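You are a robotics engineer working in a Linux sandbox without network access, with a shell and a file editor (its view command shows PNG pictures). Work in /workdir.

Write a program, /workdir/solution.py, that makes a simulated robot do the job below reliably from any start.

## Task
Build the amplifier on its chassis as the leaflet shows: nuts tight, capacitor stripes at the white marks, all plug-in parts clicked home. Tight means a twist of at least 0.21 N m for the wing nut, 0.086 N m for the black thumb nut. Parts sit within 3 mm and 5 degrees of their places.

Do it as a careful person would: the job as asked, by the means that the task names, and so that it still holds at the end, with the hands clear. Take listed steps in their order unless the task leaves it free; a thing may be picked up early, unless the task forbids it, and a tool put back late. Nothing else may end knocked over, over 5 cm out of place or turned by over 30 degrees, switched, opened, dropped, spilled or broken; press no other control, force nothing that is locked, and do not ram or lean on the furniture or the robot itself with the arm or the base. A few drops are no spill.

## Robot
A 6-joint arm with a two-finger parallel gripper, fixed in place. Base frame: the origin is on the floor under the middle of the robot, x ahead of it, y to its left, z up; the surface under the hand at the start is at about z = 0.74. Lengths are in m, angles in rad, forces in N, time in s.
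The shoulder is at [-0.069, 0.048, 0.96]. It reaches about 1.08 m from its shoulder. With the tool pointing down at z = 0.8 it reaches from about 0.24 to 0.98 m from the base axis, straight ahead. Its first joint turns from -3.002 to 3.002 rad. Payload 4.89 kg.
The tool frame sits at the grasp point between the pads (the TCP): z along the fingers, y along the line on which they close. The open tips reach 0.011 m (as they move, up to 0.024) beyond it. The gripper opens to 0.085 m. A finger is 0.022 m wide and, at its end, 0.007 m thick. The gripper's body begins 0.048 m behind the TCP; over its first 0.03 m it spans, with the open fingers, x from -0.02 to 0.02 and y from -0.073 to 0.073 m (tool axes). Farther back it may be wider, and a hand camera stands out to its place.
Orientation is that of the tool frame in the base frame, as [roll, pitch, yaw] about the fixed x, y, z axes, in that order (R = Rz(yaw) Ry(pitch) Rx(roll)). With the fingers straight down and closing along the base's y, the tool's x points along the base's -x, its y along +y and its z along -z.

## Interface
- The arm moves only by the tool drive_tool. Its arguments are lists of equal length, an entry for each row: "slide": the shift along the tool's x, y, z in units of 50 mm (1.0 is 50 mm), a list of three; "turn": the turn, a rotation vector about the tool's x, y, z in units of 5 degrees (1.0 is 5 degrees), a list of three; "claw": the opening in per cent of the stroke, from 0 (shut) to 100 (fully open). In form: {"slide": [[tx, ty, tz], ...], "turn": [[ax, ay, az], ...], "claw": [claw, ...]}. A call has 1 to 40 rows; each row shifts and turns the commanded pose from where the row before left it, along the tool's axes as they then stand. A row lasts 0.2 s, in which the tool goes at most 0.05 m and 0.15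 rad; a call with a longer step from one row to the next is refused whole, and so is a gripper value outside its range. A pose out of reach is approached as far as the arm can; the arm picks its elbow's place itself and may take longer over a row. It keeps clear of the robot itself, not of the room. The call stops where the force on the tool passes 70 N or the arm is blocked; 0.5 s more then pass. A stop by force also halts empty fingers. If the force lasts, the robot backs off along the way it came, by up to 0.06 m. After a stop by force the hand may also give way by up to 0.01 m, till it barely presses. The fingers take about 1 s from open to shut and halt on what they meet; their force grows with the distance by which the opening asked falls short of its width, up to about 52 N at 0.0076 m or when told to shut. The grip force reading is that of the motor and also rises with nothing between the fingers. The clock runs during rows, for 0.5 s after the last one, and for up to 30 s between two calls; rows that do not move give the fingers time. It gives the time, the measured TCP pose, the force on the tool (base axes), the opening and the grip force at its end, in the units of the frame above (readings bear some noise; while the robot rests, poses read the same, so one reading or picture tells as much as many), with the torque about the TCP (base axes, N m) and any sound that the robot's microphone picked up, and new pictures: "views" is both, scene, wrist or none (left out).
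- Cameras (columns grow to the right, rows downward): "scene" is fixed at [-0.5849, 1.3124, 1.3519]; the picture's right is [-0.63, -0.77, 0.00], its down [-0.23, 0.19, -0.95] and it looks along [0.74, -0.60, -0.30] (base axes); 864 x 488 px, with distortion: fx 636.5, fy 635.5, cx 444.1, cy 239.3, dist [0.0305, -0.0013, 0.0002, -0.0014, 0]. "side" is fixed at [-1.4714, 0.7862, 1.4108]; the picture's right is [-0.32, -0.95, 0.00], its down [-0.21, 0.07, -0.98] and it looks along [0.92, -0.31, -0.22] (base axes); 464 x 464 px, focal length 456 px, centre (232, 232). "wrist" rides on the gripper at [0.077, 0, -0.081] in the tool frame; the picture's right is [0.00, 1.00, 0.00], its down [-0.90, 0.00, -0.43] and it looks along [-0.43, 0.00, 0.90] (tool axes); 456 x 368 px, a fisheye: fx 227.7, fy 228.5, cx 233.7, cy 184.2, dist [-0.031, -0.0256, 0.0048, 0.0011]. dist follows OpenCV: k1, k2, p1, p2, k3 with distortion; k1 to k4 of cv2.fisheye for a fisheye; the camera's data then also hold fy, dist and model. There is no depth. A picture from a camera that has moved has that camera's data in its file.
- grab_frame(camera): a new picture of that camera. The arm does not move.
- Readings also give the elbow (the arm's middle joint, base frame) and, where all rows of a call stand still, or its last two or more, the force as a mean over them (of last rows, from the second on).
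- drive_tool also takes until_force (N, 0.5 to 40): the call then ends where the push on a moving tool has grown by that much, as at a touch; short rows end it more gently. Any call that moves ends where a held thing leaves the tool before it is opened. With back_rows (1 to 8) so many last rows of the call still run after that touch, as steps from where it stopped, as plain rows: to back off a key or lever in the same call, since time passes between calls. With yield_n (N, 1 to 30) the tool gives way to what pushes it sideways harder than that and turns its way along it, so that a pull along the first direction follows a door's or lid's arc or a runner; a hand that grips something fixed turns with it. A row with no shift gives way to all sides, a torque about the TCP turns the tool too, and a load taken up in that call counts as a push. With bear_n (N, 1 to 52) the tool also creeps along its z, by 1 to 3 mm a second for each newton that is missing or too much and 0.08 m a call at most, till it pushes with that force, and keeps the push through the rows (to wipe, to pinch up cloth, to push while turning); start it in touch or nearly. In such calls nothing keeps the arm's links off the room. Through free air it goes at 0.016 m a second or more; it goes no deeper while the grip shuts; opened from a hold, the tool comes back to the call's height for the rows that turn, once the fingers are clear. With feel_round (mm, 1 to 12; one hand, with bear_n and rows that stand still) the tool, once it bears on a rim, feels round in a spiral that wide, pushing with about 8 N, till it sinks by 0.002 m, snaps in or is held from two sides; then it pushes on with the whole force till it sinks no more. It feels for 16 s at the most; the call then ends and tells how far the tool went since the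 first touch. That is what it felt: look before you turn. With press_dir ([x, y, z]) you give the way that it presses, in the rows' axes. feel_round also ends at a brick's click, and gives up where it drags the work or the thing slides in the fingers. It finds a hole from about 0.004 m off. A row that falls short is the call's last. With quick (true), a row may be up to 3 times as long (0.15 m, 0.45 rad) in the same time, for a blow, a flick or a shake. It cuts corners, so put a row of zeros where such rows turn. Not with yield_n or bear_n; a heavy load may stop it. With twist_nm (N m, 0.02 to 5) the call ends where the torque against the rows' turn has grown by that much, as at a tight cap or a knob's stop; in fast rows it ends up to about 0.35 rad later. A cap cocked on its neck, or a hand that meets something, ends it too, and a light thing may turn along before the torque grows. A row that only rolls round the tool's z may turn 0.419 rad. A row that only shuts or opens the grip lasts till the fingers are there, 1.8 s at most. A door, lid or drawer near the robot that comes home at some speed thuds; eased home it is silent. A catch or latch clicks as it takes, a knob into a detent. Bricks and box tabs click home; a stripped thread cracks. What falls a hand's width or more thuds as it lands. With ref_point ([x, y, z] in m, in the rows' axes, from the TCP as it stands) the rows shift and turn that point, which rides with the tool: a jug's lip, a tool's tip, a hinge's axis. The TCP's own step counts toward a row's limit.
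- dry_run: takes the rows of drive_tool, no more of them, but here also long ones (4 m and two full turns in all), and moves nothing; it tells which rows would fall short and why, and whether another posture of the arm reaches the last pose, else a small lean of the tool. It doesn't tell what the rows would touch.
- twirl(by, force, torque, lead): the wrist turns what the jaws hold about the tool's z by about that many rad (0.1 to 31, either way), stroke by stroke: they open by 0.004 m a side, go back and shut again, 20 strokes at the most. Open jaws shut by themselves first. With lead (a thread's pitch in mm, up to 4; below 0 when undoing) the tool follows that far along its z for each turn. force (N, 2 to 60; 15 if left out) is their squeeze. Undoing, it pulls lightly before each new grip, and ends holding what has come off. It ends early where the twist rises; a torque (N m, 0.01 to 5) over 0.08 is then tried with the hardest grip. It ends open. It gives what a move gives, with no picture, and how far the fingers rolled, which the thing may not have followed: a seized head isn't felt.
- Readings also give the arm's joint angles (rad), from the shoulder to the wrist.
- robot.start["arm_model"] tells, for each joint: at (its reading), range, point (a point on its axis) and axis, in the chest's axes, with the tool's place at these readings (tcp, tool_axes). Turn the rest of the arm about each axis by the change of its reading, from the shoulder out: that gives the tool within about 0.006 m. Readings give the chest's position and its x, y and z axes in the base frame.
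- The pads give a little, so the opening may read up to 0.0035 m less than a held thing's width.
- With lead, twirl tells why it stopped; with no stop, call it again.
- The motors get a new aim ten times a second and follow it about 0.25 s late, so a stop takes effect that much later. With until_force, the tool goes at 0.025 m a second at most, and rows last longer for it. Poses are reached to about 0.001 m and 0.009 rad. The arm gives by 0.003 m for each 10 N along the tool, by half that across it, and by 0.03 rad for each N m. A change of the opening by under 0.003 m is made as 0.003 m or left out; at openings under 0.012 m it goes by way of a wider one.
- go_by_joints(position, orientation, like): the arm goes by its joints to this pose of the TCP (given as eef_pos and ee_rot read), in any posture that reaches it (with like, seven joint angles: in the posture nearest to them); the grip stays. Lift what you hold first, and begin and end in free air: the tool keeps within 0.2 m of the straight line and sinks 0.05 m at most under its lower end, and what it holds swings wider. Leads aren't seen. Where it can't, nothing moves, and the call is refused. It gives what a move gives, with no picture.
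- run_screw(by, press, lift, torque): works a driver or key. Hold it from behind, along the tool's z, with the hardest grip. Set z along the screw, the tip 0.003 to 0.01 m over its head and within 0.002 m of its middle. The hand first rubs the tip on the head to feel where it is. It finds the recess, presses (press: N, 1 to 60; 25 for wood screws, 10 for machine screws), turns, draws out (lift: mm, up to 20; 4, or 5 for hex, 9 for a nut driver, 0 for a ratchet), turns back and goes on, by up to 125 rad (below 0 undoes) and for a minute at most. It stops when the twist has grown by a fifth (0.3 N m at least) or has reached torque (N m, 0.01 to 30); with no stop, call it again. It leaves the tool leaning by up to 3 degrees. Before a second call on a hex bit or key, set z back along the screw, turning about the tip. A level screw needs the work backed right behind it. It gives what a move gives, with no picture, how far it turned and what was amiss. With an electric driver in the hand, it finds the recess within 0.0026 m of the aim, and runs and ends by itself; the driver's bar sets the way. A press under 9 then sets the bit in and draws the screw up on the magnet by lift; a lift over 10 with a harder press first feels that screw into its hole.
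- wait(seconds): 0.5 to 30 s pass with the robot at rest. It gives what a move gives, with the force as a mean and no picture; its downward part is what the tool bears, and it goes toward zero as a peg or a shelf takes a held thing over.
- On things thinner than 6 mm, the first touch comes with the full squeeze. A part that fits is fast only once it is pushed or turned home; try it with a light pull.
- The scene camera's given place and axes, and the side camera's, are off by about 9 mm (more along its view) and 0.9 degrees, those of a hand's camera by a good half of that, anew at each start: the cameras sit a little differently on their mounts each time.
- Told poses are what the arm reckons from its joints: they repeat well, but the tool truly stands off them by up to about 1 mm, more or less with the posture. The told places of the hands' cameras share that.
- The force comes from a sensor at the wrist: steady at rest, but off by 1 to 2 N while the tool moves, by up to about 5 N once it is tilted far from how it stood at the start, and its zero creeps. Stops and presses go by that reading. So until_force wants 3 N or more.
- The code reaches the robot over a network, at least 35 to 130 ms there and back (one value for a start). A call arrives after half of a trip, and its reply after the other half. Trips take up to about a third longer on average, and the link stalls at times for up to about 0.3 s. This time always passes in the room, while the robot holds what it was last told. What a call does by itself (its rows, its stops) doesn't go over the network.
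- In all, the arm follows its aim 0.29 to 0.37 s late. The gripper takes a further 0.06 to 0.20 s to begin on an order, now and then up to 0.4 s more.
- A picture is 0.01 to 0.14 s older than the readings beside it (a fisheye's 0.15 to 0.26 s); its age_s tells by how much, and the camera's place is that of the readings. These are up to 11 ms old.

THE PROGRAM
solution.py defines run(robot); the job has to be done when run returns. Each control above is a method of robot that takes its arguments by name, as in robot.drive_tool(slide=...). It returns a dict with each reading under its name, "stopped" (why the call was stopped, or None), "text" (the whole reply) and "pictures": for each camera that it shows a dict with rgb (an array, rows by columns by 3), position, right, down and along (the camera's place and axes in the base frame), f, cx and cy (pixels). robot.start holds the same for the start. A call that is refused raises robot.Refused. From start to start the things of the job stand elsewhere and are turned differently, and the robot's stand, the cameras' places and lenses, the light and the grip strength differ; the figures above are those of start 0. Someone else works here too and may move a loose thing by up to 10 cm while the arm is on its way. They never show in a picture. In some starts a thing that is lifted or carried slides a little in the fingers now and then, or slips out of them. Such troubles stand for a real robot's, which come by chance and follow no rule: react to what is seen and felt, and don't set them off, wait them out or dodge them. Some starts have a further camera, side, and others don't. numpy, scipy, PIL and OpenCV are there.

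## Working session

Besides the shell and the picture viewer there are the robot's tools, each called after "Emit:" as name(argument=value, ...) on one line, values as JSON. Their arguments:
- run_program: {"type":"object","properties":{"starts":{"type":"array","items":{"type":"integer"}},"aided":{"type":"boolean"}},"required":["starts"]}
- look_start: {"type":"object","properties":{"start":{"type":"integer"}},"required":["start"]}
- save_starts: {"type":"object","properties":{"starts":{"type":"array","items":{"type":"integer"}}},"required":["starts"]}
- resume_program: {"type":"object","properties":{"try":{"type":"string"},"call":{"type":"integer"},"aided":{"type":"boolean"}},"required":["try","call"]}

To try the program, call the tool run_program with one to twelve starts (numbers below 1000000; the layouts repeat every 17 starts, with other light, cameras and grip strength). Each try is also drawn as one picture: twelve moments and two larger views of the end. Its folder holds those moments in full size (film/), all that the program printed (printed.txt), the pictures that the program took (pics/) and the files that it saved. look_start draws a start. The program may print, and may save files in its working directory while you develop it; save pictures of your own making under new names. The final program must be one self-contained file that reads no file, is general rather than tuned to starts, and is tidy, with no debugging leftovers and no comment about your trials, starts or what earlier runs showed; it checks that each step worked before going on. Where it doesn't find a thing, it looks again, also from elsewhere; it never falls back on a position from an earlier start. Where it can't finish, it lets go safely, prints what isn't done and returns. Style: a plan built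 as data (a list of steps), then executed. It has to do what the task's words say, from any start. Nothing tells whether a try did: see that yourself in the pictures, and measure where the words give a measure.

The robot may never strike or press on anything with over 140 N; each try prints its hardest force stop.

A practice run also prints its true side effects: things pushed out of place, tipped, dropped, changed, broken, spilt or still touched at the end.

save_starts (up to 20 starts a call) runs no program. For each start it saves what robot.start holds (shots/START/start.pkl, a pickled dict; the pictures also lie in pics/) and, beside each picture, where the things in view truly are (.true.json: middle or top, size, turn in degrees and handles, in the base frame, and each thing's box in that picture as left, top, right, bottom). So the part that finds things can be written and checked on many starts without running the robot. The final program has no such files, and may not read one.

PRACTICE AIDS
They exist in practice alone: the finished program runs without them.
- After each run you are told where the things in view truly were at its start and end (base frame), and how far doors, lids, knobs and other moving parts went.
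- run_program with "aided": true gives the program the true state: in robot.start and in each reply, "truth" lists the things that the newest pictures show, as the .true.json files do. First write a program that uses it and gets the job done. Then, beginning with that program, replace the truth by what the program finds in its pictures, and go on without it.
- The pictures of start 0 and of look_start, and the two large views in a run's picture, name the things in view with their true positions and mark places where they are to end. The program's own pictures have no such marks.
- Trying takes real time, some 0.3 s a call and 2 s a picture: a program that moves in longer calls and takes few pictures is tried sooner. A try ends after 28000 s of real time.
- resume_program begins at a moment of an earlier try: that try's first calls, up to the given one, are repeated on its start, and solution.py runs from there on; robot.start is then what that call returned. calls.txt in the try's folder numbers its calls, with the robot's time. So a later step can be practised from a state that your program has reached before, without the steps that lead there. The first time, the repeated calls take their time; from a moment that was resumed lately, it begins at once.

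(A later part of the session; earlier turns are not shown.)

Emit:
run_program(starts=[17,18,23,25,27,29,30,31])

```text
start 17: the program ran to its end; ended at 175 s after 109 calls; force stops 0; side effects: none; picture: runs/036_start17/film.png
truly, at the start (base frame, m): rubber pad middle [0.188, 0.711, 0.762], turned -45.0 degrees; ring transformer middle [0.245, 0.638, 0.755], turned -162.0 degrees; clamp disc middle [0.249, 0.772, 0.762], turned -45.0 degrees; green main board middle [0.842, 0.391, 0.753], turned -62.0 degrees; wing nut middle [0.322, 0.713, 0.746], turned 117.0 degrees; black thumb nut middle [0.174, 0.502, 0.748], turned 6.0 degrees; black thumb nut middle [0.165, 0.828, 0.748], turned 57.0 degrees; yellow fuse cover middle [0.662, 0.101, 0.749], turned 117.0 degrees; blue relay middle [0.267, 0.927, 0.746], turned -96.0 degrees; striped capacitor middle [0.643, 0.248, 0.752], turned 25.0 degrees; striped capacitor middle [0.765, 0.268, 0.752], turned -144.0 degrees; red amplifier card middle [0.336, 0.428, 0.747], turned 20.0 degrees; red amplifier card middle [0.557, 0.215, 0.747], turned -19.0 degrees; blue control board middle [0.298, 0.273, 0.755], turned -132.0 degrees; grey ribbed knob middle [0.838, 0.158, 0.748], turned 65.0 degrees; grey ribbed knob middle [0.508, 0.158, 0.748], turned -86.0 degrees
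truly, at the end (base frame, m): rubber pad middle [0.188, 0.711, 0.762], turned -45.0 degrees; ring transformer middle [0.245, 0.638, 0.755], turned -162.0 degrees; clamp disc middle [0.249, 0.772, 0.762], turned -45.0 degrees; green main board middle [0.842, 0.391, 0.753], turned -62.0 degrees; wing nut middle [0.322, 0.713, 0.746], turned 117.0 degrees; black thumb nut middle [0.174, 0.502, 0.748], turned 6.0 degrees; black thumb nut middle [0.165, 0.828, 0.748], turned 57.0 degrees; white ceramic fuse middle [0.742, 0.196, 0.753], turned -44.0 degrees; yellow fuse cover middle [0.662, 0.101, 0.749], turned 117.0 degrees; blue relay middle [0.267, 0.927, 0.746], turned -96.0 degrees; striped capacitor middle [0.643, 0.248, 0.752], turned 25.0 degrees; striped capacitor middle [0.765, 0.268, 0.752], turned -144.0 degrees; red amplifier card middle [0.336, 0.428, 0.747], turned 20.0 degrees; red amplifier card middle [0.557, 0.215, 0.747], turned -19.0 degrees; blue control board middle [0.298, 0.273, 0.755], turned -132.0 degrees; grey ribbed knob middle [0.508, 0.158, 0.748], turned -86.0 degrees
chassis z -0.21 tilt [-1.7 -1.2] | 8: -0.54 | 8: -0.74 | 8: -0.54 | 0: -0.84 | 0: -0.54 | exact rms [0.35 0.33 0.35 1.08 0.93 4.58] mean [ 0.   0.1 -0.   0.2 -0.3 -0.4] corrected [0.45 0.55 0.37 1.09 0.93 4.79]

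start 18: the program ran to its end; ended at 186 s after 112 calls; force stops 0; side effects: none; picture: runs/036_start18/film.png
truly, at the start (base frame, m): rubber pad middle [0.301, 0.594, 0.762], turned -54.0 degrees; ring transformer middle [0.352, 0.395, 0.755], turned -1.0 degrees; clamp disc middle [0.371, 0.645, 0.762], turned -54.0 degrees; green main board middle [0.985, 0.293, 0.753], turned 98.0 degrees; wing nut middle [0.439, 0.622, 0.746], turned 25.0 degrees; black thumb nut middle [0.286, 0.523, 0.748], turned -171.0 degrees; black thumb nut middle [0.188, 0.499, 0.748], turned -159.0 degrees; yellow fuse cover middle [0.556, 0.229, 0.749], turned 11.0 degrees; blue relay middle [0.371, 0.539, 0.746], turned 98.0 degrees; striped capacitor middle [0.768, 0.152, 0.752], turned 40.0 degrees; striped capacitor middle [0.784, 0.216, 0.752], turned -96.0 degrees; red amplifier card middle [0.727, 0.266, 0.747], turned 141.0 degrees; red amplifier card middle [0.477, 0.274, 0.747], turned 97.0 degrees; blue control board middle [0.612, -0.007, 0.755], turned -30.0 degrees; grey ribbed knob middle [0.896, 0.117, 0.748], turned 97.0 degrees; grey ribbed knob middle [0.868, 0.087, 0.748], turned 3.0 degrees
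truly, at the end (base frame, m): rubber pad middle [0.301, 0.594, 0.762], turned -54.0 degrees; ring transformer middle [0.352, 0.395, 0.755], turned -1.0 degrees; clamp disc middle [0.371, 0.645, 0.762], turned -54.0 degrees; green main board middle [0.985, 0.293, 0.753], turned 98.0 degrees; wing nut middle [0.439, 0.622, 0.746], turned 25.0 degrees; black thumb nut middle [0.286, 0.523, 0.748], turned -171.0 degrees; black thumb nut middle [0.188, 0.499, 0.748], turned -159.0 degrees; white ceramic fuse middle [0.726, 0.066, 0.753], turned -48.0 degrees; white ceramic fuse middle [0.75, 0.087, 0.753], turned -48.0 degrees; yellow fuse cover middle [0.556, 0.229, 0.749], turned 11.0 degrees; blue relay middle [0.371, 0.539, 0.746], turned 98.0 degrees; striped capacitor middle [0.768, 0.152, 0.752], turned 40.0 degrees; striped capacitor middle [0.784, 0.216, 0.752], turned -96.0 degrees; red amplifier card middle [0.727, 0.266, 0.747], turned 141.0 degrees; red amplifier card middle [0.477, 0.274, 0.747], turned 97.0 degrees; blue control board middle [0.612, -0.007, 0.755], turned -30.0 degrees
chassis z -0.06 tilt [-1.7 -1. ] | 8: -0.64 | 8: -0.74 | 8: -0.94 | 0: -0.94 | 0: -0.84 | exact rms [0.27 0.35 0.14 1.55 2.93 0.62] mean [ 0.   0.2  0.   1.2 -1.7 -0.6] corrected [0.37 0.51 0.14 1.59 3.37 0.62]

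start 23: the program ran to its end; ended at 186 s after 113 calls; force stops 0; side effects: none; picture: runs/036_start23/film.png
truly, at the start (base frame, m): rubber pad middle [0.283, 0.55, 0.762], turned -43.0 degrees; ring transformer middle [0.347, 0.223, 0.755], turned -62.0 degrees; clamp disc middle [0.342, 0.613, 0.762], turned -43.0 degrees; green main board middle [0.953, 0.202, 0.753], turned 36.0 degrees; wing nut middle [0.438, 0.542, 0.746], turned 54.0 degrees; black thumb nut middle [0.275, 0.432, 0.748], turned 148.0 degrees; black thumb nut middle [0.26, 0.63, 0.748], turned -56.0 degrees; yellow fuse cover middle [1.049, 0.034, 0.749], turned 12.0 degrees; blue relay middle [0.294, 0.365, 0.746], turned 59.0 degrees; striped capacitor middle [0.733, -0.091, 0.752], turned -112.0 degrees; striped capacitor middle [0.74, 0.06, 0.752], turned 67.0 degrees; red amplifier card middle [0.651, 0.027, 0.747], turned 54.0 degrees; red amplifier card middle [0.83, 0.062, 0.747], turned 73.0 degrees; blue control board middle [0.722, 0.202, 0.755], turned 128.0 degrees; grey ribbed knob middle [0.522, 0.102, 0.748], turned 146.0 degrees; grey ribbed knob middle [0.865, 0.482, 0.748], turned -132.0 degrees
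truly, at the end (base frame, m): rubber pad middle [0.283, 0.55, 0.762], turned -43.0 degrees; ring transformer middle [0.347, 0.223, 0.755], turned -62.0 degrees; clamp disc middle [0.342, 0.613, 0.762], turned -43.0 degrees; green main board middle [0.953, 0.202, 0.753], turned 36.0 degrees; wing nut middle [0.438, 0.542, 0.746], turned 54.0 degrees; black thumb nut middle [0.275, 0.432, 0.748], turned 148.0 degrees; black thumb nut middle [0.26, 0.63, 0.748], turned -56.0 degrees; yellow fuse cover middle [1.049, 0.034, 0.749], turned 12.0 degrees; blue relay middle [0.294, 0.365, 0.746], turned 59.0 degrees; striped capacitor middle [0.733, -0.091, 0.752], turned -112.0 degrees; striped capacitor middle [0.74, 0.06, 0.752], turned 67.0 degrees; red amplifier card middle [0.651, 0.027, 0.747], turned 54.0 degrees; red amplifier card middle [0.83, 0.062, 0.747], turned 73.0 degrees; blue control board middle [0.722, 0.202, 0.755], turned 128.0 degrees; grey ribbed knob middle [0.522, 0.102, 0.748], turned 146.0 degrees; grey ribbed knob middle [0.865, 0.482, 0.748], turned -132.0 degrees
chassis z -0.01 tilt [1.8 1. ] | 8: -0.64 | 8: -0.84 | 8: -0.84 | 0: -0.84 | 0: -0.84 | exact rms [0.3  0.3  0.27 1.55 1.16 0.71] mean [-0.1 -0.1  0.   1.4  0.7  0.7] corrected [0.41 0.3  0.28 1.59 0.89 0.71]

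start 25: the program ran to its end; ended at 187 s after 113 calls; force stops 0; side effects: none; picture: runs/036_start25/film.png
truly, at the start (base frame, m): rubber pad middle [0.313, 0.695, 0.762], turned -38.0 degrees; ring transformer middle [0.1, 0.587, 0.755], turned -149.0 degrees; clamp disc middle [0.366, 0.763, 0.762], turned -38.0 degrees; green main board middle [0.908, 0.396, 0.753], turned 29.0 degrees; wing nut middle [0.448, 0.712, 0.746], turned -170.0 degrees; black thumb nut middle [0.29, 0.569, 0.748], turned -86.0 degrees; black thumb nut middle [0.179, 0.646, 0.748], turned 42.0 degrees; white ceramic fuse middle [0.605, 0.132, 0.753], turned -76.0 degrees; white ceramic fuse middle [0.636, 0.139, 0.753], turned -76.0 degrees; yellow fuse cover middle [0.796, 0.129, 0.749], turned -62.0 degrees; blue relay middle [0.137, 0.706, 0.746], turned -141.0 degrees; striped capacitor middle [0.705, 0.199, 0.752], turned -68.0 degrees; striped capacitor middle [0.781, 0.286, 0.752], turned -112.0 degrees; red amplifier card middle [0.467, 0.348, 0.747], turned 28.0 degrees; red amplifier card middle [0.681, 0.24, 0.753], turned -30.0 degrees; blue control board middle [0.719, 0.443, 0.755], turned -46.0 degrees
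truly, at the end (base frame, m): rubber pad middle [0.313, 0.695, 0.762], turned -38.0 degrees; ring transformer middle [0.1, 0.587, 0.755], turned -149.0 degrees; clamp disc middle [0.366, 0.763, 0.762], turned -38.0 degrees; green main board middle [0.908, 0.396, 0.753], turned 29.0 degrees; wing nut middle [0.448, 0.712, 0.746], turned -170.0 degrees; black thumb nut middle [0.29, 0.569, 0.748], turned -86.0 degrees; black thumb nut middle [0.179, 0.646, 0.748], turned 42.0 degrees; white ceramic fuse middle [0.605, 0.132, 0.753], turned -76.0 degrees; white ceramic fuse middle [0.636, 0.139, 0.753], turned -76.0 degrees; yellow fuse cover middle [0.796, 0.129, 0.749], turned -62.0 degrees; blue relay middle [0.137, 0.706, 0.746], turned -141.0 degrees; striped capacitor middle [0.705, 0.199, 0.752], turned -68.0 degrees; striped capacitor middle [0.781, 0.286, 0.752], turned -112.0 degrees; red amplifier card middle [0.474, 0.279, 0.747], turned 23.0 degrees; red amplifier card middle [0.681, 0.24, 0.753], turned -30.0 degrees; blue control board middle [0.719, 0.443, 0.755], turned -46.0 degrees
chassis z -0.63 tilt [-2.2  0.3] | 8: -0.44 | 8: -0.64 | 8: -0.54 | 0: -0.64 | 0: -0.54 | exact rms [0.23 0.24 0.19 0.71 2.08 1.65] mean [ 0.1  0.1  0.  -0.7  1.7  1.6] corrected [0.17 0.32 0.28 1.09 2.49 1.65]

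start 27: the program ran to its end; ended at 202 s after 115 calls; force stops 0; side effects: none; picture: runs/036_start27/film.png
truly, at the start (base frame, m): rubber pad middle [0.111, 0.675, 0.762], turned -41.0 degrees; ring transformer middle [0.252, 0.64, 0.755], turned -37.0 degrees; clamp disc middle [0.168, 0.739, 0.762], turned -41.0 degrees; green main board middle [0.836, 0.477, 0.753], turned -37.0 degrees; wing nut middle [0.449, 0.685, 0.746], turned -109.0 degrees; black thumb nut middle [0.229, 0.507, 0.748], turned -153.0 degrees; black thumb nut middle [-0.009, 0.621, 0.748], turned 144.0 degrees; yellow fuse cover middle [0.804, 0.228, 0.749], turned -153.0 degrees; blue relay middle [0.131, 0.87, 0.746], turned -165.0 degrees; striped capacitor middle [0.713, 0.182, 0.752], turned 77.0 degrees; striped capacitor middle [0.651, 0.435, 0.752], turned 32.0 degrees; red amplifier card middle [0.503, 0.201, 0.747], turned -33.0 degrees; red amplifier card middle [0.463, 0.253, 0.747], turned 83.0 degrees; blue control board middle [0.616, 0.362, 0.755], turned 92.0 degrees; grey ribbed knob middle [0.688, 0.132, 0.748], turned -33.0 degrees; grey ribbed knob middle [0.85, 0.187, 0.748], turned -128.0 degrees
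truly, at the end (base frame, m): rubber pad middle [0.111, 0.675, 0.762], turned -41.0 degrees; ring transformer middle [0.252, 0.64, 0.755], turned -37.0 degrees; clamp disc middle [0.168, 0.739, 0.762], turned -41.0 degrees; green main board middle [0.836, 0.477, 0.753], turned -37.0 degrees; wing nut middle [0.449, 0.685, 0.746], turned -109.0 degrees; black thumb nut middle [0.229, 0.507, 0.748], turned -153.0 degrees; black thumb nut middle [-0.009, 0.621, 0.748], turned 144.0 degrees; white ceramic fuse middle [0.739, 0.264, 0.753], turned -38.0 degrees; white ceramic fuse middle [0.759, 0.289, 0.753], turned -38.0 degrees; yellow fuse cover middle [0.804, 0.228, 0.749], turned -153.0 degrees; blue relay middle [0.131, 0.87, 0.746], turned -165.0 degrees; striped capacitor middle [0.713, 0.182, 0.752], turned 77.0 degrees; striped capacitor middle [0.651, 0.435, 0.752], turned 32.0 degrees; red amplifier card middle [0.503, 0.201, 0.747], turned -33.0 degrees; red amplifier card middle [0.463, 0.253, 0.747], turned 83.0 degrees; blue control board middle [0.616, 0.362, 0.755], turned 92.0 degrees
chassis z -0.21 tilt [-0.7 -0.4] | 8: -0.74 | 8: -0.64 | 8: -0.74 | 0: -0.74 | 0: -0.74 | exact rms [0.33 0.24 0.32 2.91 2.34 0.95] mean [-0.1  0.  -0.  -0.3  1.9 -0.6] corrected [0.51 0.33 0.41 3.26 2.56 0.67]

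start 29: the program ran to its end; ended at 190 s after 113 calls; force stops 0; side effects: none; picture: runs/036_start29/film.png
truly, at the start (base frame, m): rubber pad middle [0.112, 0.638, 0.762], turned -59.0 degrees; ring transformer middle [0.263, 0.284, 0.755], turned 4.0 degrees; clamp disc middle [0.185, 0.683, 0.762], turned -59.0 degrees; green main board middle [0.795, 0.31, 0.753], turned -138.0 degrees; wing nut middle [0.406, 0.635, 0.746], turned 20.0 degrees; black thumb nut middle [0.211, 0.613, 0.748], turned 51.0 degrees; black thumb nut middle [0.268, 0.642, 0.748], turned -63.0 degrees; yellow fuse cover middle [0.733, 0.069, 0.749], turned -32.0 degrees; blue relay middle [0.262, 0.744, 0.746], turned -146.0 degrees; striped capacitor middle [0.518, 0.077, 0.752], turned -62.0 degrees; striped capacitor middle [0.596, 0.1, 0.752], turned 71.0 degrees; red amplifier card middle [0.249, 0.4, 0.747], turned 43.0 degrees; red amplifier card middle [0.681, 0.222, 0.747], turned 6.0 degrees; blue control board middle [0.657, 0.347, 0.755], turned -137.0 degrees; grey ribbed knob middle [0.758, 0.127, 0.748], turned 78.0 degrees; grey ribbed knob middle [0.719, 0.146, 0.748], turned 66.0 degrees
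truly, at the end (base frame, m): rubber pad middle [0.112, 0.638, 0.762], turned -59.0 degrees; ring transformer middle [0.263, 0.284, 0.755], turned 4.0 degrees; clamp disc middle [0.185, 0.683, 0.762], turned -59.0 degrees; green main board middle [0.795, 0.31, 0.753], turned -138.0 degrees; wing nut middle [0.406, 0.635, 0.746], turned 20.0 degrees; black thumb nut middle [0.211, 0.613, 0.748], turned 51.0 degrees; black thumb nut middle [0.268, 0.642, 0.748], turned -63.0 degrees; yellow fuse cover middle [0.733, 0.069, 0.749], turned -32.0 degrees; blue relay middle [0.262, 0.744, 0.746], turned -146.0 degrees; striped capacitor middle [0.518, 0.077, 0.752], turned -62.0 degrees; striped capacitor middle [0.596, 0.1, 0.752], turned 71.0 degrees; red amplifier card middle [0.249, 0.4, 0.747], turned 43.0 degrees; red amplifier card middle [0.681, 0.222, 0.747], turned 6.0 degrees; blue control board middle [0.657, 0.347, 0.755], turned -137.0 degrees; grey ribbed knob middle [0.758, 0.127, 0.748], turned 78.0 degrees; grey ribbed knob middle [0.719, 0.146, 0.748], turned 66.0 degrees
chassis z -0.22 tilt [-2.8 -0.5] | 8: -0.74 | 8: -0.64 | 8: -0.64 | 0: -0.74 | 0: -0.84 | exact rms [0.3  0.28 0.17 2.93 1.95 1.99] mean [-0.2  0.2  0.   0.1  1.5  2. ] corrected [0.35 0.27 0.13 3.4  1.88 2.04]

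start 30: the program ran to its end; ended at 182 s after 107 calls; force stops 0; side effects: none; picture: runs/036_start30/film.png
truly, at the start (base frame, m): rubber pad middle [0.204, 0.677, 0.762], turned -48.0 degrees; ring transformer middle [0.37, 0.784, 0.755], turned -68.0 degrees; clamp disc middle [0.268, 0.735, 0.762], turned -48.0 degrees; green main board middle [0.925, 0.377, 0.753], turned -133.0 degrees; wing nut middle [0.31, 0.68, 0.746], turned 130.0 degrees; black thumb nut middle [0.136, 0.485, 0.748], turned -146.0 degrees; black thumb nut middle [0.122, 0.63, 0.75], turned -35.0 degrees; yellow fuse cover middle [0.727, 0.334, 0.749], turned -148.0 degrees; blue relay middle [0.184, 0.595, 0.746], turned 36.0 degrees; striped capacitor middle [0.614, 0.167, 0.752], turned -55.0 degrees; striped capacitor middle [0.552, 0.234, 0.752], turned 17.0 degrees; red amplifier card middle [0.817, 0.125, 0.747], turned -159.0 degrees; red amplifier card middle [0.73, 0.06, 0.747], turned -50.0 degrees; blue control board middle [0.43, 0.186, 0.755], turned -47.0 degrees; grey ribbed knob middle [0.673, 0.271, 0.748], turned -99.0 degrees; grey ribbed knob middle [0.701, 0.413, 0.748], turned 28.0 degrees
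truly, at the end (base frame, m): rubber pad middle [0.204, 0.677, 0.762], turned -48.0 degrees; ring transformer middle [0.37, 0.784, 0.755], turned -68.0 degrees; clamp disc middle [0.268, 0.735, 0.762], turned -48.0 degrees; green main board middle [0.925, 0.377, 0.753], turned -133.0 degrees; wing nut middle [0.31, 0.68, 0.746], turned 130.0 degrees; black thumb nut middle [0.136, 0.485, 0.748], turned -146.0 degrees; black thumb nut middle [0.122, 0.63, 0.75], turned -35.0 degrees; yellow fuse cover middle [0.727, 0.334, 0.749], turned -148.0 degrees; blue relay middle [0.184, 0.595, 0.746], turned 36.0 degrees; striped capacitor middle [0.614, 0.167, 0.752], turned -55.0 degrees; striped capacitor middle [0.552, 0.234, 0.752], turned 17.0 degrees; red amplifier card middle [0.817, 0.125, 0.747], turned -159.0 degrees; red amplifier card middle [0.73, 0.06, 0.747], turned -50.0 degrees; blue control board middle [0.43, 0.186, 0.755], turned -47.0 degrees; grey ribbed knob middle [0.673, 0.271, 0.748], turned -99.0 degrees; grey ribbed knob middle [0.701, 0.413, 0.748], turned 28.0 degrees
chassis z 0.60 tilt [ 2. -0.] | 8: 0.36 | 8: 0.56 | 8: 0.46 | 0: 0.56 | 0: 0.26 | exact rms [0.32 0.28 0.28 2.11 2.87 3.08] mean [-0.1  0.1 -0.1 -1.4  1.6  1.5] corrected [0.31 0.41 0.44 3.11 3.25 2.96]

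start 31: the program ran to its end; ended at 206 s after 114 calls; force stops 0; side effects: none; picture: runs/036_start31/film.png
truly, at the start (base frame, m): rubber pad middle [0.12, 0.582, 0.762], turned -44.0 degrees; ring transformer middle [0.29, 0.796, 0.755], turned -180.0 degrees; clamp disc middle [0.18, 0.645, 0.762], turned -44.0 degrees; green main board middle [0.818, 0.35, 0.753], turned -158.0 degrees; wing nut middle [0.163, 0.494, 0.746], turned 69.0 degrees; black thumb nut middle [0.068, 0.616, 0.748], turned -27.0 degrees; black thumb nut middle [0.197, 0.768, 0.75], turned -11.0 degrees; yellow fuse cover middle [0.717, 0.189, 0.749], turned 146.0 degrees; blue relay middle [0.237, 0.682, 0.746], turned -168.0 degrees; striped capacitor middle [0.61, 0.002, 0.752], turned 173.0 degrees; striped capacitor middle [0.56, 0.066, 0.752], turned 68.0 degrees; red amplifier card middle [0.289, 0.326, 0.747], turned -86.0 degrees; red amplifier card middle [0.543, 0.485, 0.747], turned -39.0 degrees; blue control board middle [0.329, 0.211, 0.755], turned 129.0 degrees; grey ribbed knob middle [0.555, -0.104, 0.748], turned 76.0 degrees; grey ribbed knob middle [0.446, 0.196, 0.748], turned 103.0 degrees
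truly, at the end (base frame, m): rubber pad middle [0.12, 0.582, 0.762], turned -44.0 degrees; ring transformer middle [0.29, 0.796, 0.755], turned -180.0 degrees; clamp disc middle [0.18, 0.645, 0.762], turned -44.0 degrees; green main board middle [0.818, 0.35, 0.753], turned -158.0 degrees; wing nut middle [0.163, 0.494, 0.746], turned 69.0 degrees; black thumb nut middle [0.068, 0.616, 0.748], turned -27.0 degrees; black thumb nut middle [0.197, 0.768, 0.75], turned -11.0 degrees; white ceramic fuse middle [0.719, 0.036, 0.753], turned -16.0 degrees; white ceramic fuse middle [0.727, 0.067, 0.753], turned -16.0 degrees; yellow fuse cover middle [0.717, 0.189, 0.749], turned 146.0 degrees; blue relay middle [0.237, 0.682, 0.746], turned -168.0 degrees; striped capacitor middle [0.61, 0.002, 0.752], turned 173.0 degrees; striped capacitor middle [0.56, 0.066, 0.752], turned 68.0 degrees; red amplifier card middle [0.289, 0.326, 0.747], turned -86.0 degrees; red amplifier card middle [0.543, 0.485, 0.747], turned -39.0 degrees; blue control board middle [0.329, 0.211, 0.755], turned 129.0 degrees
chassis z 0.07 tilt [-1.6  3.5] | 8: -0.84 | 8: -0.94 | 8: -0.84 | 0: -0.94 | 0: -0.84 | exact rms [0.26 0.3  0.15 1.98 2.34 0.9 ] mean [-0.1  0.1  0.1  0.1 -0.4  0.8] corrected [0.38 0.44 0.2  1.8  2.61 0.94]
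```

```bash
cd /workdir && ls -la . src dev && wc -l src/*.py && cat src/p00_head.py src/p05_hand.py src/p10_solid.py
```

```text
.:
total 44
drwxr-xr-x  9 agent agent 4096 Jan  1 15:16 .
drwxr-xr-x 22 root  root  4096 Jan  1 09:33 ..
drwxr-xr-x  2 agent agent 4096 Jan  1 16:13 data
drwxr-xr-x  3 agent agent 4096 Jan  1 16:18 dev
drwxr-xr-x  2 agent agent 4096 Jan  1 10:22 pics
drwxr-xr-x 74 agent agent 4096 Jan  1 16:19 runs
drwxr-xr-x 19 agent agent 4096 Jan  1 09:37 shots
-rw-r--r--  1 agent agent   68 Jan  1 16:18 solution.py
drwxr-xr-x  2 agent agent 4096 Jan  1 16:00 src
drwxr-xr-x  3 agent agent 4096 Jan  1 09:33 start0

dev:
total 2344
drwxr-xr-x 3 agent agent    4096 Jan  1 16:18 .
drwxr-xr-x 9 agent agent    4096 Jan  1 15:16 ..
drwxr-xr-x 2 agent agent    4096 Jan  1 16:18 __pycache__
-rw-r--r-- 1 agent agent    1157 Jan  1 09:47 ba.py
-rw-r--r-- 1 agent agent    1767 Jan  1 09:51 board0.pkl
-rw-r--r-- 1 agent agent     855 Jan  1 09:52 ch0.pkl
-rw-r--r-- 1 agent agent    1682 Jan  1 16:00 collect.py
-rw-r--r-- 1 agent agent    1599 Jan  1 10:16 exp.py
-rw-r--r-- 1 agent agent    6556 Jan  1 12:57 exp2.py
-rw-r--r-- 1 agent agent    1749 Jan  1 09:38 geo.py
-rw-r--r-- 1 agent agent     662 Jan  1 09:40 leaf.py
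-rw-r--r-- 1 agent agent    7082 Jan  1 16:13 lib.py
-rw-r--r-- 1 agent agent    2391 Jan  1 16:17 m_all.py
-rw-r--r-- 1 agent agent    1950 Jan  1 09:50 m_board.py
-rw-r--r-- 1 agent agent    1263 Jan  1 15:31 m_cap.py
-rw-r--r-- 1 agent agent    1046 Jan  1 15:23 m_card.py
-rw-r--r-- 1 agent agent    1444 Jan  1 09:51 m_ch.py
-rw-r--r-- 1 agent agent    1270 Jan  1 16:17 m_ch2.py
-rw-r--r-- 1 agent agent    1374 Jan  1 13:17 m_clip.py
-rw-r--r-- 1 agent agent    2057 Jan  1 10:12 m_fix.py
-rw-r--r-- 1 agent agent    1118 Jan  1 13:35 m_nut.py
-rw-r--r-- 1 agent agent    3877 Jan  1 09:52 m_parts.py
-rw-r--r-- 1 agent agent    1691 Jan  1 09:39 mot.py
-rw-r--r-- 1 agent agent     334 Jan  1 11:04 ov.py
-rw-r--r-- 1 agent agent    1836 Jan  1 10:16 paints.py
-rw-r--r-- 1 agent agent     637 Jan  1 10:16 paints2.py
-rw-r--r-- 1 agent agent     185 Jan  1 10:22 par.sh
-rw-r--r-- 1 agent agent   50557 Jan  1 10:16 poses.pkl
-rw-r--r-- 1 agent agent 2179898 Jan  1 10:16 samples.pkl
-rw-r--r-- 1 agent agent     878 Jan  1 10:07 survey.py
-rw-r--r-- 1 agent agent     353 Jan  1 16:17 t.py
-rw-r--r-- 1 agent agent    1013 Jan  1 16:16 t2.py
-rw-r--r-- 1 agent agent    2295 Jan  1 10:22 t_find.py
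-rw-r--r-- 1 agent agent     933 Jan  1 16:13 t_id.py
-rw-r--r-- 1 agent agent    1663 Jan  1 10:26 t_plan.py
-rw-r--r-- 1 agent agent    1510 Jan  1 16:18 touch.py
-rw-r--r-- 1 agent agent     890 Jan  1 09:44 v1.py
-rw-r--r-- 1 agent agent     240 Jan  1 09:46 v2.py
-rw-r--r-- 1 agent agent     356 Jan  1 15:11 v3.py
-rw-r--r-- 1 agent agent     786 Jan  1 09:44 view.py

src:
total 100
drwxr-xr-x 2 agent agent  4096 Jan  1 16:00 .
drwxr-xr-x 9 agent agent  4096 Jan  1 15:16 ..
-rw-r--r-- 1 agent agent  1743 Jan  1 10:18 p00_head.py
-rw-r--r-- 1 agent agent  2220 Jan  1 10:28 p05_hand.py
-rw-r--r-- 1 agent agent  8234 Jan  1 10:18 p10_solid.py
-rw-r--r-- 1 agent agent 13942 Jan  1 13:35 p20_fit.py
-rw-r--r-- 1 agent agent  7747 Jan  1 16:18 p30_models.py
-rw-r--r-- 1 agent agent  7237 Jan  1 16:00 p40_arm.py
-rw-r--r-- 1 agent agent 12627 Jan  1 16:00 p50_find.py
-rw-r--r-- 1 agent agent 11921 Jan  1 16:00 p60_world.py
-rw-r--r-- 1 agent agent  1402 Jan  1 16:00 p70_pilot.py
-rw-r--r-- 1 agent agent  6577 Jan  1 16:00 p75_scout.py
   76 src/p00_head.py
   49 src/p05_hand.py
  173 src/p10_solid.py
  282 src/p20_fit.py
  140 src/p30_models.py
  145 src/p40_arm.py
  233 src/p50_find.py
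  238 src/p60_world.py
   41 src/p70_pilot.py
  123 src/p75_scout.py
 1500 total
"""Builds the stereo amplifier on its chassis, in the order of its leaflet.

Every part has a small solid model. The models are fitted to the hand camera's pictures to find
the parts, and they serve to plan grips and ways that are free. The job is the list PLAN.
"""
import itertools
import math
from dataclasses import dataclass, field

import cv2
import numpy as np
from scipy.spatial.transform import Rotation

MM = 0.001
DEG = math.pi / 180
X, Y, Z = np.eye(3)
BENCH_HEIGHT = 0.74
HIGH = 1.06


# ---------------------------------------------------------------- poses (4 x 4 matrices)

def shift(x=0.0, y=0.0, z=0.0):
    pose = np.eye(4)
    pose[:3, 3] = x, y, z
    return pose


def turn(vector):
    pose = np.eye(4)
    pose[:3, :3] = Rotation.from_rotvec(vector).as_matrix()
    return pose


def nudge(six):
    """The pose for a shift (three numbers) and a rotation vector (three more)."""
    return shift(*six[:3]) @ turn(six[3:])


def as_six(pose):
    return np.r_[pose[:3, 3], Rotation.from_matrix(pose[:3, :3]).as_rotvec()]


def inverse(pose):
    back = np.eye(4)
    back[:3, :3] = pose[:3, :3].T
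    back[:3, 3] = -pose[:3, 3] @ pose[:3, :3]
    return back


def carry(pose, points):
    return np.asarray(points) @ pose[:3, :3].T + pose[:3, 3]


def place_of(pose):
    return pose[:3, 3]


def turned_about(pose, point, vector):
    return shift(*point) @ turn(vector) @ shift(*-np.asarray(point)) @ pose


def heading(vector):
    return math.atan2(vector[1], vector[0])


def length(vector):
    return float(np.linalg.norm(vector))


def unit(vectors):
    return vectors / np.maximum(np.linalg.norm(vectors, axis=-1, keepdims=True), 1e-12)


def wrapped(angle):
    return (angle + math.pi) % math.tau - math.pi
# ---------------------------------------------------------------- the gripper's shape

STROKE = 0.085
FINGER_LINK = 0.05715
CAMERA_IN_TOOL = shift(0.0774, 0.0, -0.0814) @ turn(-25.5 * DEG * Y) @ turn(90 * DEG * Z)


def link_angle(gap):
    return math.asin(gap / 2 / FINGER_LINK - 0.096)


def tip_depth(gap):
    """How far the finger tips reach beyond the TCP at this opening."""
    return 0.011 + FINGER_LINK * (math.cos(link_angle(gap)) - math.cos(link_angle(STROKE)))


def finger_solids(gap):
    tip, half = tip_depth(gap) / MM, gap / 2 / MM
    return [Solid('hand', size, span, (0, side * (half + size[1] / 2)))
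            for side in (-1, 1)
            for size, span in (((22, 7.5), (tip - 38, tip)), ((16, 13), (tip - 38, tip - 14)),
                               ((28, 32), (tip - 80, tip - 40)))]


def finger_points(gap):
    """Points on both fingers' skin, and the room that each of them wants."""
    tip, half = tip_depth(gap) / MM, gap / 2 / MM
    points = []
    for back, wide, thick, room, count in (
            (0, 11, 7.5, 0.4, 7), (2, 11, 7.5, 0.4, 3), (4, 11, 7.5, 0.4, 3), (6, 11, 8, 0.4, 3),
            (9, 11, 9, 0.6, 5), (14, 11, 13, 0.8, 5), (22, 11, 13, 1, 3), (30, 11, 14, 1, 3),
            (40, 14, 31, 1, 5), (52, 19, 33, 3, 3), (68, 19, 36, 3, 3)):
        points += [(x * wide, side * (half + y * thick), tip - back, room)
                   for x in np.linspace(-1, 1, count) for side in (-1, 1)
                   for y in ((0, 0.33, 0.67, 1) if back in (0, 40) else (0, 1))]
    return np.array(points) * MM


# Balls (x, y, z, radius) that hold the gripper's body and the camera, with room to spare.
HAND_BALLS = np.array([(0, y, -68, 25) for y in (-45, -22, 0, 22, 45)]
                      + [(0, 0, z, 44) for z in (-105, -135, -165, -195)]
                      + [(84, 0, -92, 25), (58, 0, -106, 20), (-30, 0, -95, 26)]) * MM


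def finger_balls(gap):
    """Balls that hold the fingers on their way through the air."""
    tip, half = tip_depth(gap) / MM, gap / 2 / MM
    return np.array([(0, side * (half + out), tip - back, radius) for side in (-1, 1) for back, out, radius
                     in ((4, 4, 16), (22, 7, 18), (48, 16, 27), (72, 18, 29))]) * MM
# ---------------------------------------------------------------- solid models

# Colour under neutral light, and how far highlights may stray from it.
PAINTS = {
    'bench': ((182, 156, 118), 8), 'hand': ((40, 37, 33), 15), 'wood': ((140, 108, 72), 7),
    'chassis': ((96, 105, 111), 14), 'brass': ((110, 92, 42), 20), 'steel': ((148, 146, 140), 42),
    'black': ((48, 45, 41), 13), 'white': ((196, 190, 176), 22), 'grey': ((118, 114, 108), 20),
    'green': ((45, 96, 57), 11), 'blue': ((55, 82, 136), 26), 'navy': ((54, 51, 53), 17),
    'red': ((122, 48, 41), 19), 'yellow': ((192, 156, 55), 22), 'orange': ((165, 88, 40), 18),
    'fins': ((126, 124, 118), 36), 'gold': ((160, 130, 55), 12), 'paper': ((205, 200, 192), 15),
}
PAINT_NAMES = list(PAINTS)
COLOURS = np.array([colour for colour, _ in PAINTS.values()], float)
GLOSS = np.array([gloss for _, gloss in PAINTS.values()], float)
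BENCH, HAND, WOOD, BLACK = (PAINT_NAMES.index(name) for name in ('bench', 'hand', 'wood', 'black'))


class Circle:
    def __init__(self, radius):
        self.radius = radius
        self.corners = radius * np.array([[math.cos(a), math.sin(a)]
                                          for a in np.arange(12) * math.tau / 12])

    def crossing(self, start, ways):
        """Where rays enter and leave, with the normal and the number of the side at the entry."""
        a, b = np.maximum((ways ** 2).sum(1), 1e-12), ways @ start
        square = b * b - a * (start @ start - self.radius ** 2)
        root = np.sqrt(np.maximum(square, 0))
        enter = np.where(square > 0, (-b - root) / a, 1e3)
        leave = np.where(square > 0, (-b + root) / a, -1e3)
        normal = (start + ways * enter[:, None]) / self.radius
        return enter, leave, normal, np.zeros(len(ways), int)

    def rim(self, spacing):
        count = max(8, int(math.tau * self.radius / spacing))
        angles = (np.arange(count) + 0.5) * math.tau / count
        out = np.c_[np.cos(angles), np.sin(angles)]
        return self.radius * out, out @ [[0, 1], [-1, 0]]

    def uprights(self, eye):
        spread = math.acos(min(1.0, self.radius / max(length(eye), 1e-9)))
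        angles = heading(eye) + np.array([-spread, spread])
        return self.radius * np.c_[np.cos(angles), np.sin(angles)]

    def distance(self, points):
        return np.hypot(points[:, 0], points[:, 1]) - self.radius


class Polygon:
    """Convex, with its corners counter-clockwise."""

    def __init__(self, corners):
        self.corners = np.array(corners, float)
        self.sides = np.roll(self.corners, -1, 0) - self.corners
        self.normals = unit(self.sides) @ [[0, -1], [1, 0]]
        self.offsets = (self.normals * self.corners).sum(1)

    def crossing(self, start, ways):
        slope = ways @ self.normals.T
        t = (self.offsets - self.normals @ start) / np.where(np.abs(slope) < 1e-9, 1e-9, slope)
        entries = np.where(slope <= -1e-9, t, -1e3)
        side = entries.argmax(1)
        return entries.max(1), np.where(slope > -1e-9, t, 1e3).min(1), self.normals[side], side

    def rim(self, spacing):
        points, ways = [], []
        for corner, side in zip(self.corners, self.sides):
            count = max(1, int(length(side) / spacing))
            points.append(corner + np.outer((np.arange(count) + 0.5) / count, side))
            ways.append(np.tile(unit(side), (count, 1)))
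        return np.vstack(points), np.vstack(ways)

    def uprights(self, eye):
        return self.corners

    def distance(self, points):
        return (points @ self.normals.T - self.offsets).max(1)


def outline(size):
    """From millimetres: a diameter, a rectangle's two sides, or a list of corners."""
    if np.ndim(size) == 0:
        return Circle(size * MM / 2)
    if np.ndim(size) == 1:
        return Polygon(np.array([[-1, -1], [1, -1], [1, 1], [-1, 1]]) * size * MM / 2)
    return Polygon(np.array(size) * MM)


class Solid:
    """An outline drawn out along one axis from span[0] to span[1] (mm), perhaps with a bore."""

    def __init__(self, paint, size, span, at=(0, 0), bore=None, axis=2, sharp=True):
        self.paint = PAINT_NAMES.index(paint)
        self.outline = outline(size)
        self.bore = None if bore is None else outline(bore)
        self.low, self.high = span[0] * MM, span[1] * MM
        self.axes = np.roll(np.eye(3), 2 - axis, 0)
        self.origin = np.array([at[0], at[1], 0]) * MM
        self.sharp = sharp
        self.corners = self.outward(self.drawn_out(self.outline.corners, (self.low, self.high)))
        self.middle = (self.corners.min(0) + self.corners.max(0)) / 2
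        self.radius = np.linalg.norm(self.corners - self.middle, axis=1).max() * 1.04

    @staticmethod
    def drawn_out(points, heights):
        return np.vstack([np.c_[points, np.full(len(points), h)] for h in heights])

    def inward(self, points):
        return points @ self.axes.T - self.origin

    def outward(self, points):
        return (points + self.origin) @ self.axes

    def cast(self, eye, ways):
        """For each ray: the depth of its hit (inf for none), the normal and the face's number."""
        start, ways = self.inward(eye), ways @ self.axes.T
        rise = np.where(np.abs(ways[:, 2]) < 1e-9, 1e-9, ways[:, 2])
        ends = np.array([(self.low - start[2]) / rise, (self.high - start[2]) / rise])
        enter, leave, normal, side = self.outline.crossing(start[:2], ways[:, :2])
        on_end = ends.min(0) > enter
        depth, leave = np.maximum(enter, ends.min(0)), np.minimum(leave, ends.max(0))
        normal = np.where(on_end[:, None], np.outer(-np.sign(rise), Z), np.c_[normal, 0 * rise])
        face = np.where(on_end, 0, 2 + side)
        if self.bore is not None:
            first, last, _, _ = self.bore.crossing(start[:2], ways[:, :2])
            inside = (first <= depth) & (depth < last)
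            depth, face = np.where(inside, last, depth), np.where(inside, 1, face)
            normal[inside] = 0
        return np.where((depth < leave) & (depth > 0), depth, np.inf), normal @ self.axes, face

    def edges(self, eye, spacing):
        """Points on the edges that may show from the eye, and the edges' directions."""
        points, ways = [], []
        for shape in filter(None, (self.outline, self.bore)):
            rim, along = shape.rim(spacing)
            points.append(self.drawn_out(rim, (self.low, self.high)))
            ways.append(self.drawn_out(along, (0, 0)))
        count = int((self.high - self.low) / spacing)
        if count:
            heights = self.low + (np.arange(count) + 0.5) / count * (self.high - self.low)
            points.append(self.drawn_out(self.outline.uprights(self.inward(eye)[:2]), heights))
            ways.append(np.tile(Z, (len(points[-1]), 1)))
        return self.outward(np.vstack(points)), np.vstack(ways) @ self.axes

    def distance(self, points):
        local = self.inward(points)
        across = self.outline.distance(local[:, :2])
        if self.bore is not None:
            across = np.maximum(across, -self.bore.distance(local[:, :2]))
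        along = np.maximum(self.low - local[:, 2], local[:, 2] - self.high)
        return (np.hypot(np.maximum(across, 0), np.maximum(along, 0))
                + np.minimum(np.maximum(across, along), 0))


def trace(scene, eye, ways):
    """Casts rays into a list of (solids, pose): depth, paint, face number and normal of each."""
    depth = np.full(len(ways), np.inf)
    paint, face = np.full(len(ways), BENCH), np.zeros(len(ways), int)
    normal = np.tile(Z, (len(ways), 1))
    number = 0
    for solids, pose in scene:
        start, local = carry(inverse(pose), eye), ways @ pose[:3, :3]
        for solid in solids:
            number += 16
            towards = solid.middle - start
            near = np.flatnonzero((local @ towards) ** 2 > towards @ towards - solid.radius ** 2)
            if len(near):
                t, out, side = solid.cast(start, local[near])
                first = t < depth[near] - 1e-6
                hit = near[first]
                depth[hit], paint[hit], face[hit] = t[first], solid.paint, number + side[first]
                normal[hit] = out[first] @ pose[:3, :3].T
    return depth, paint, face, normal
```

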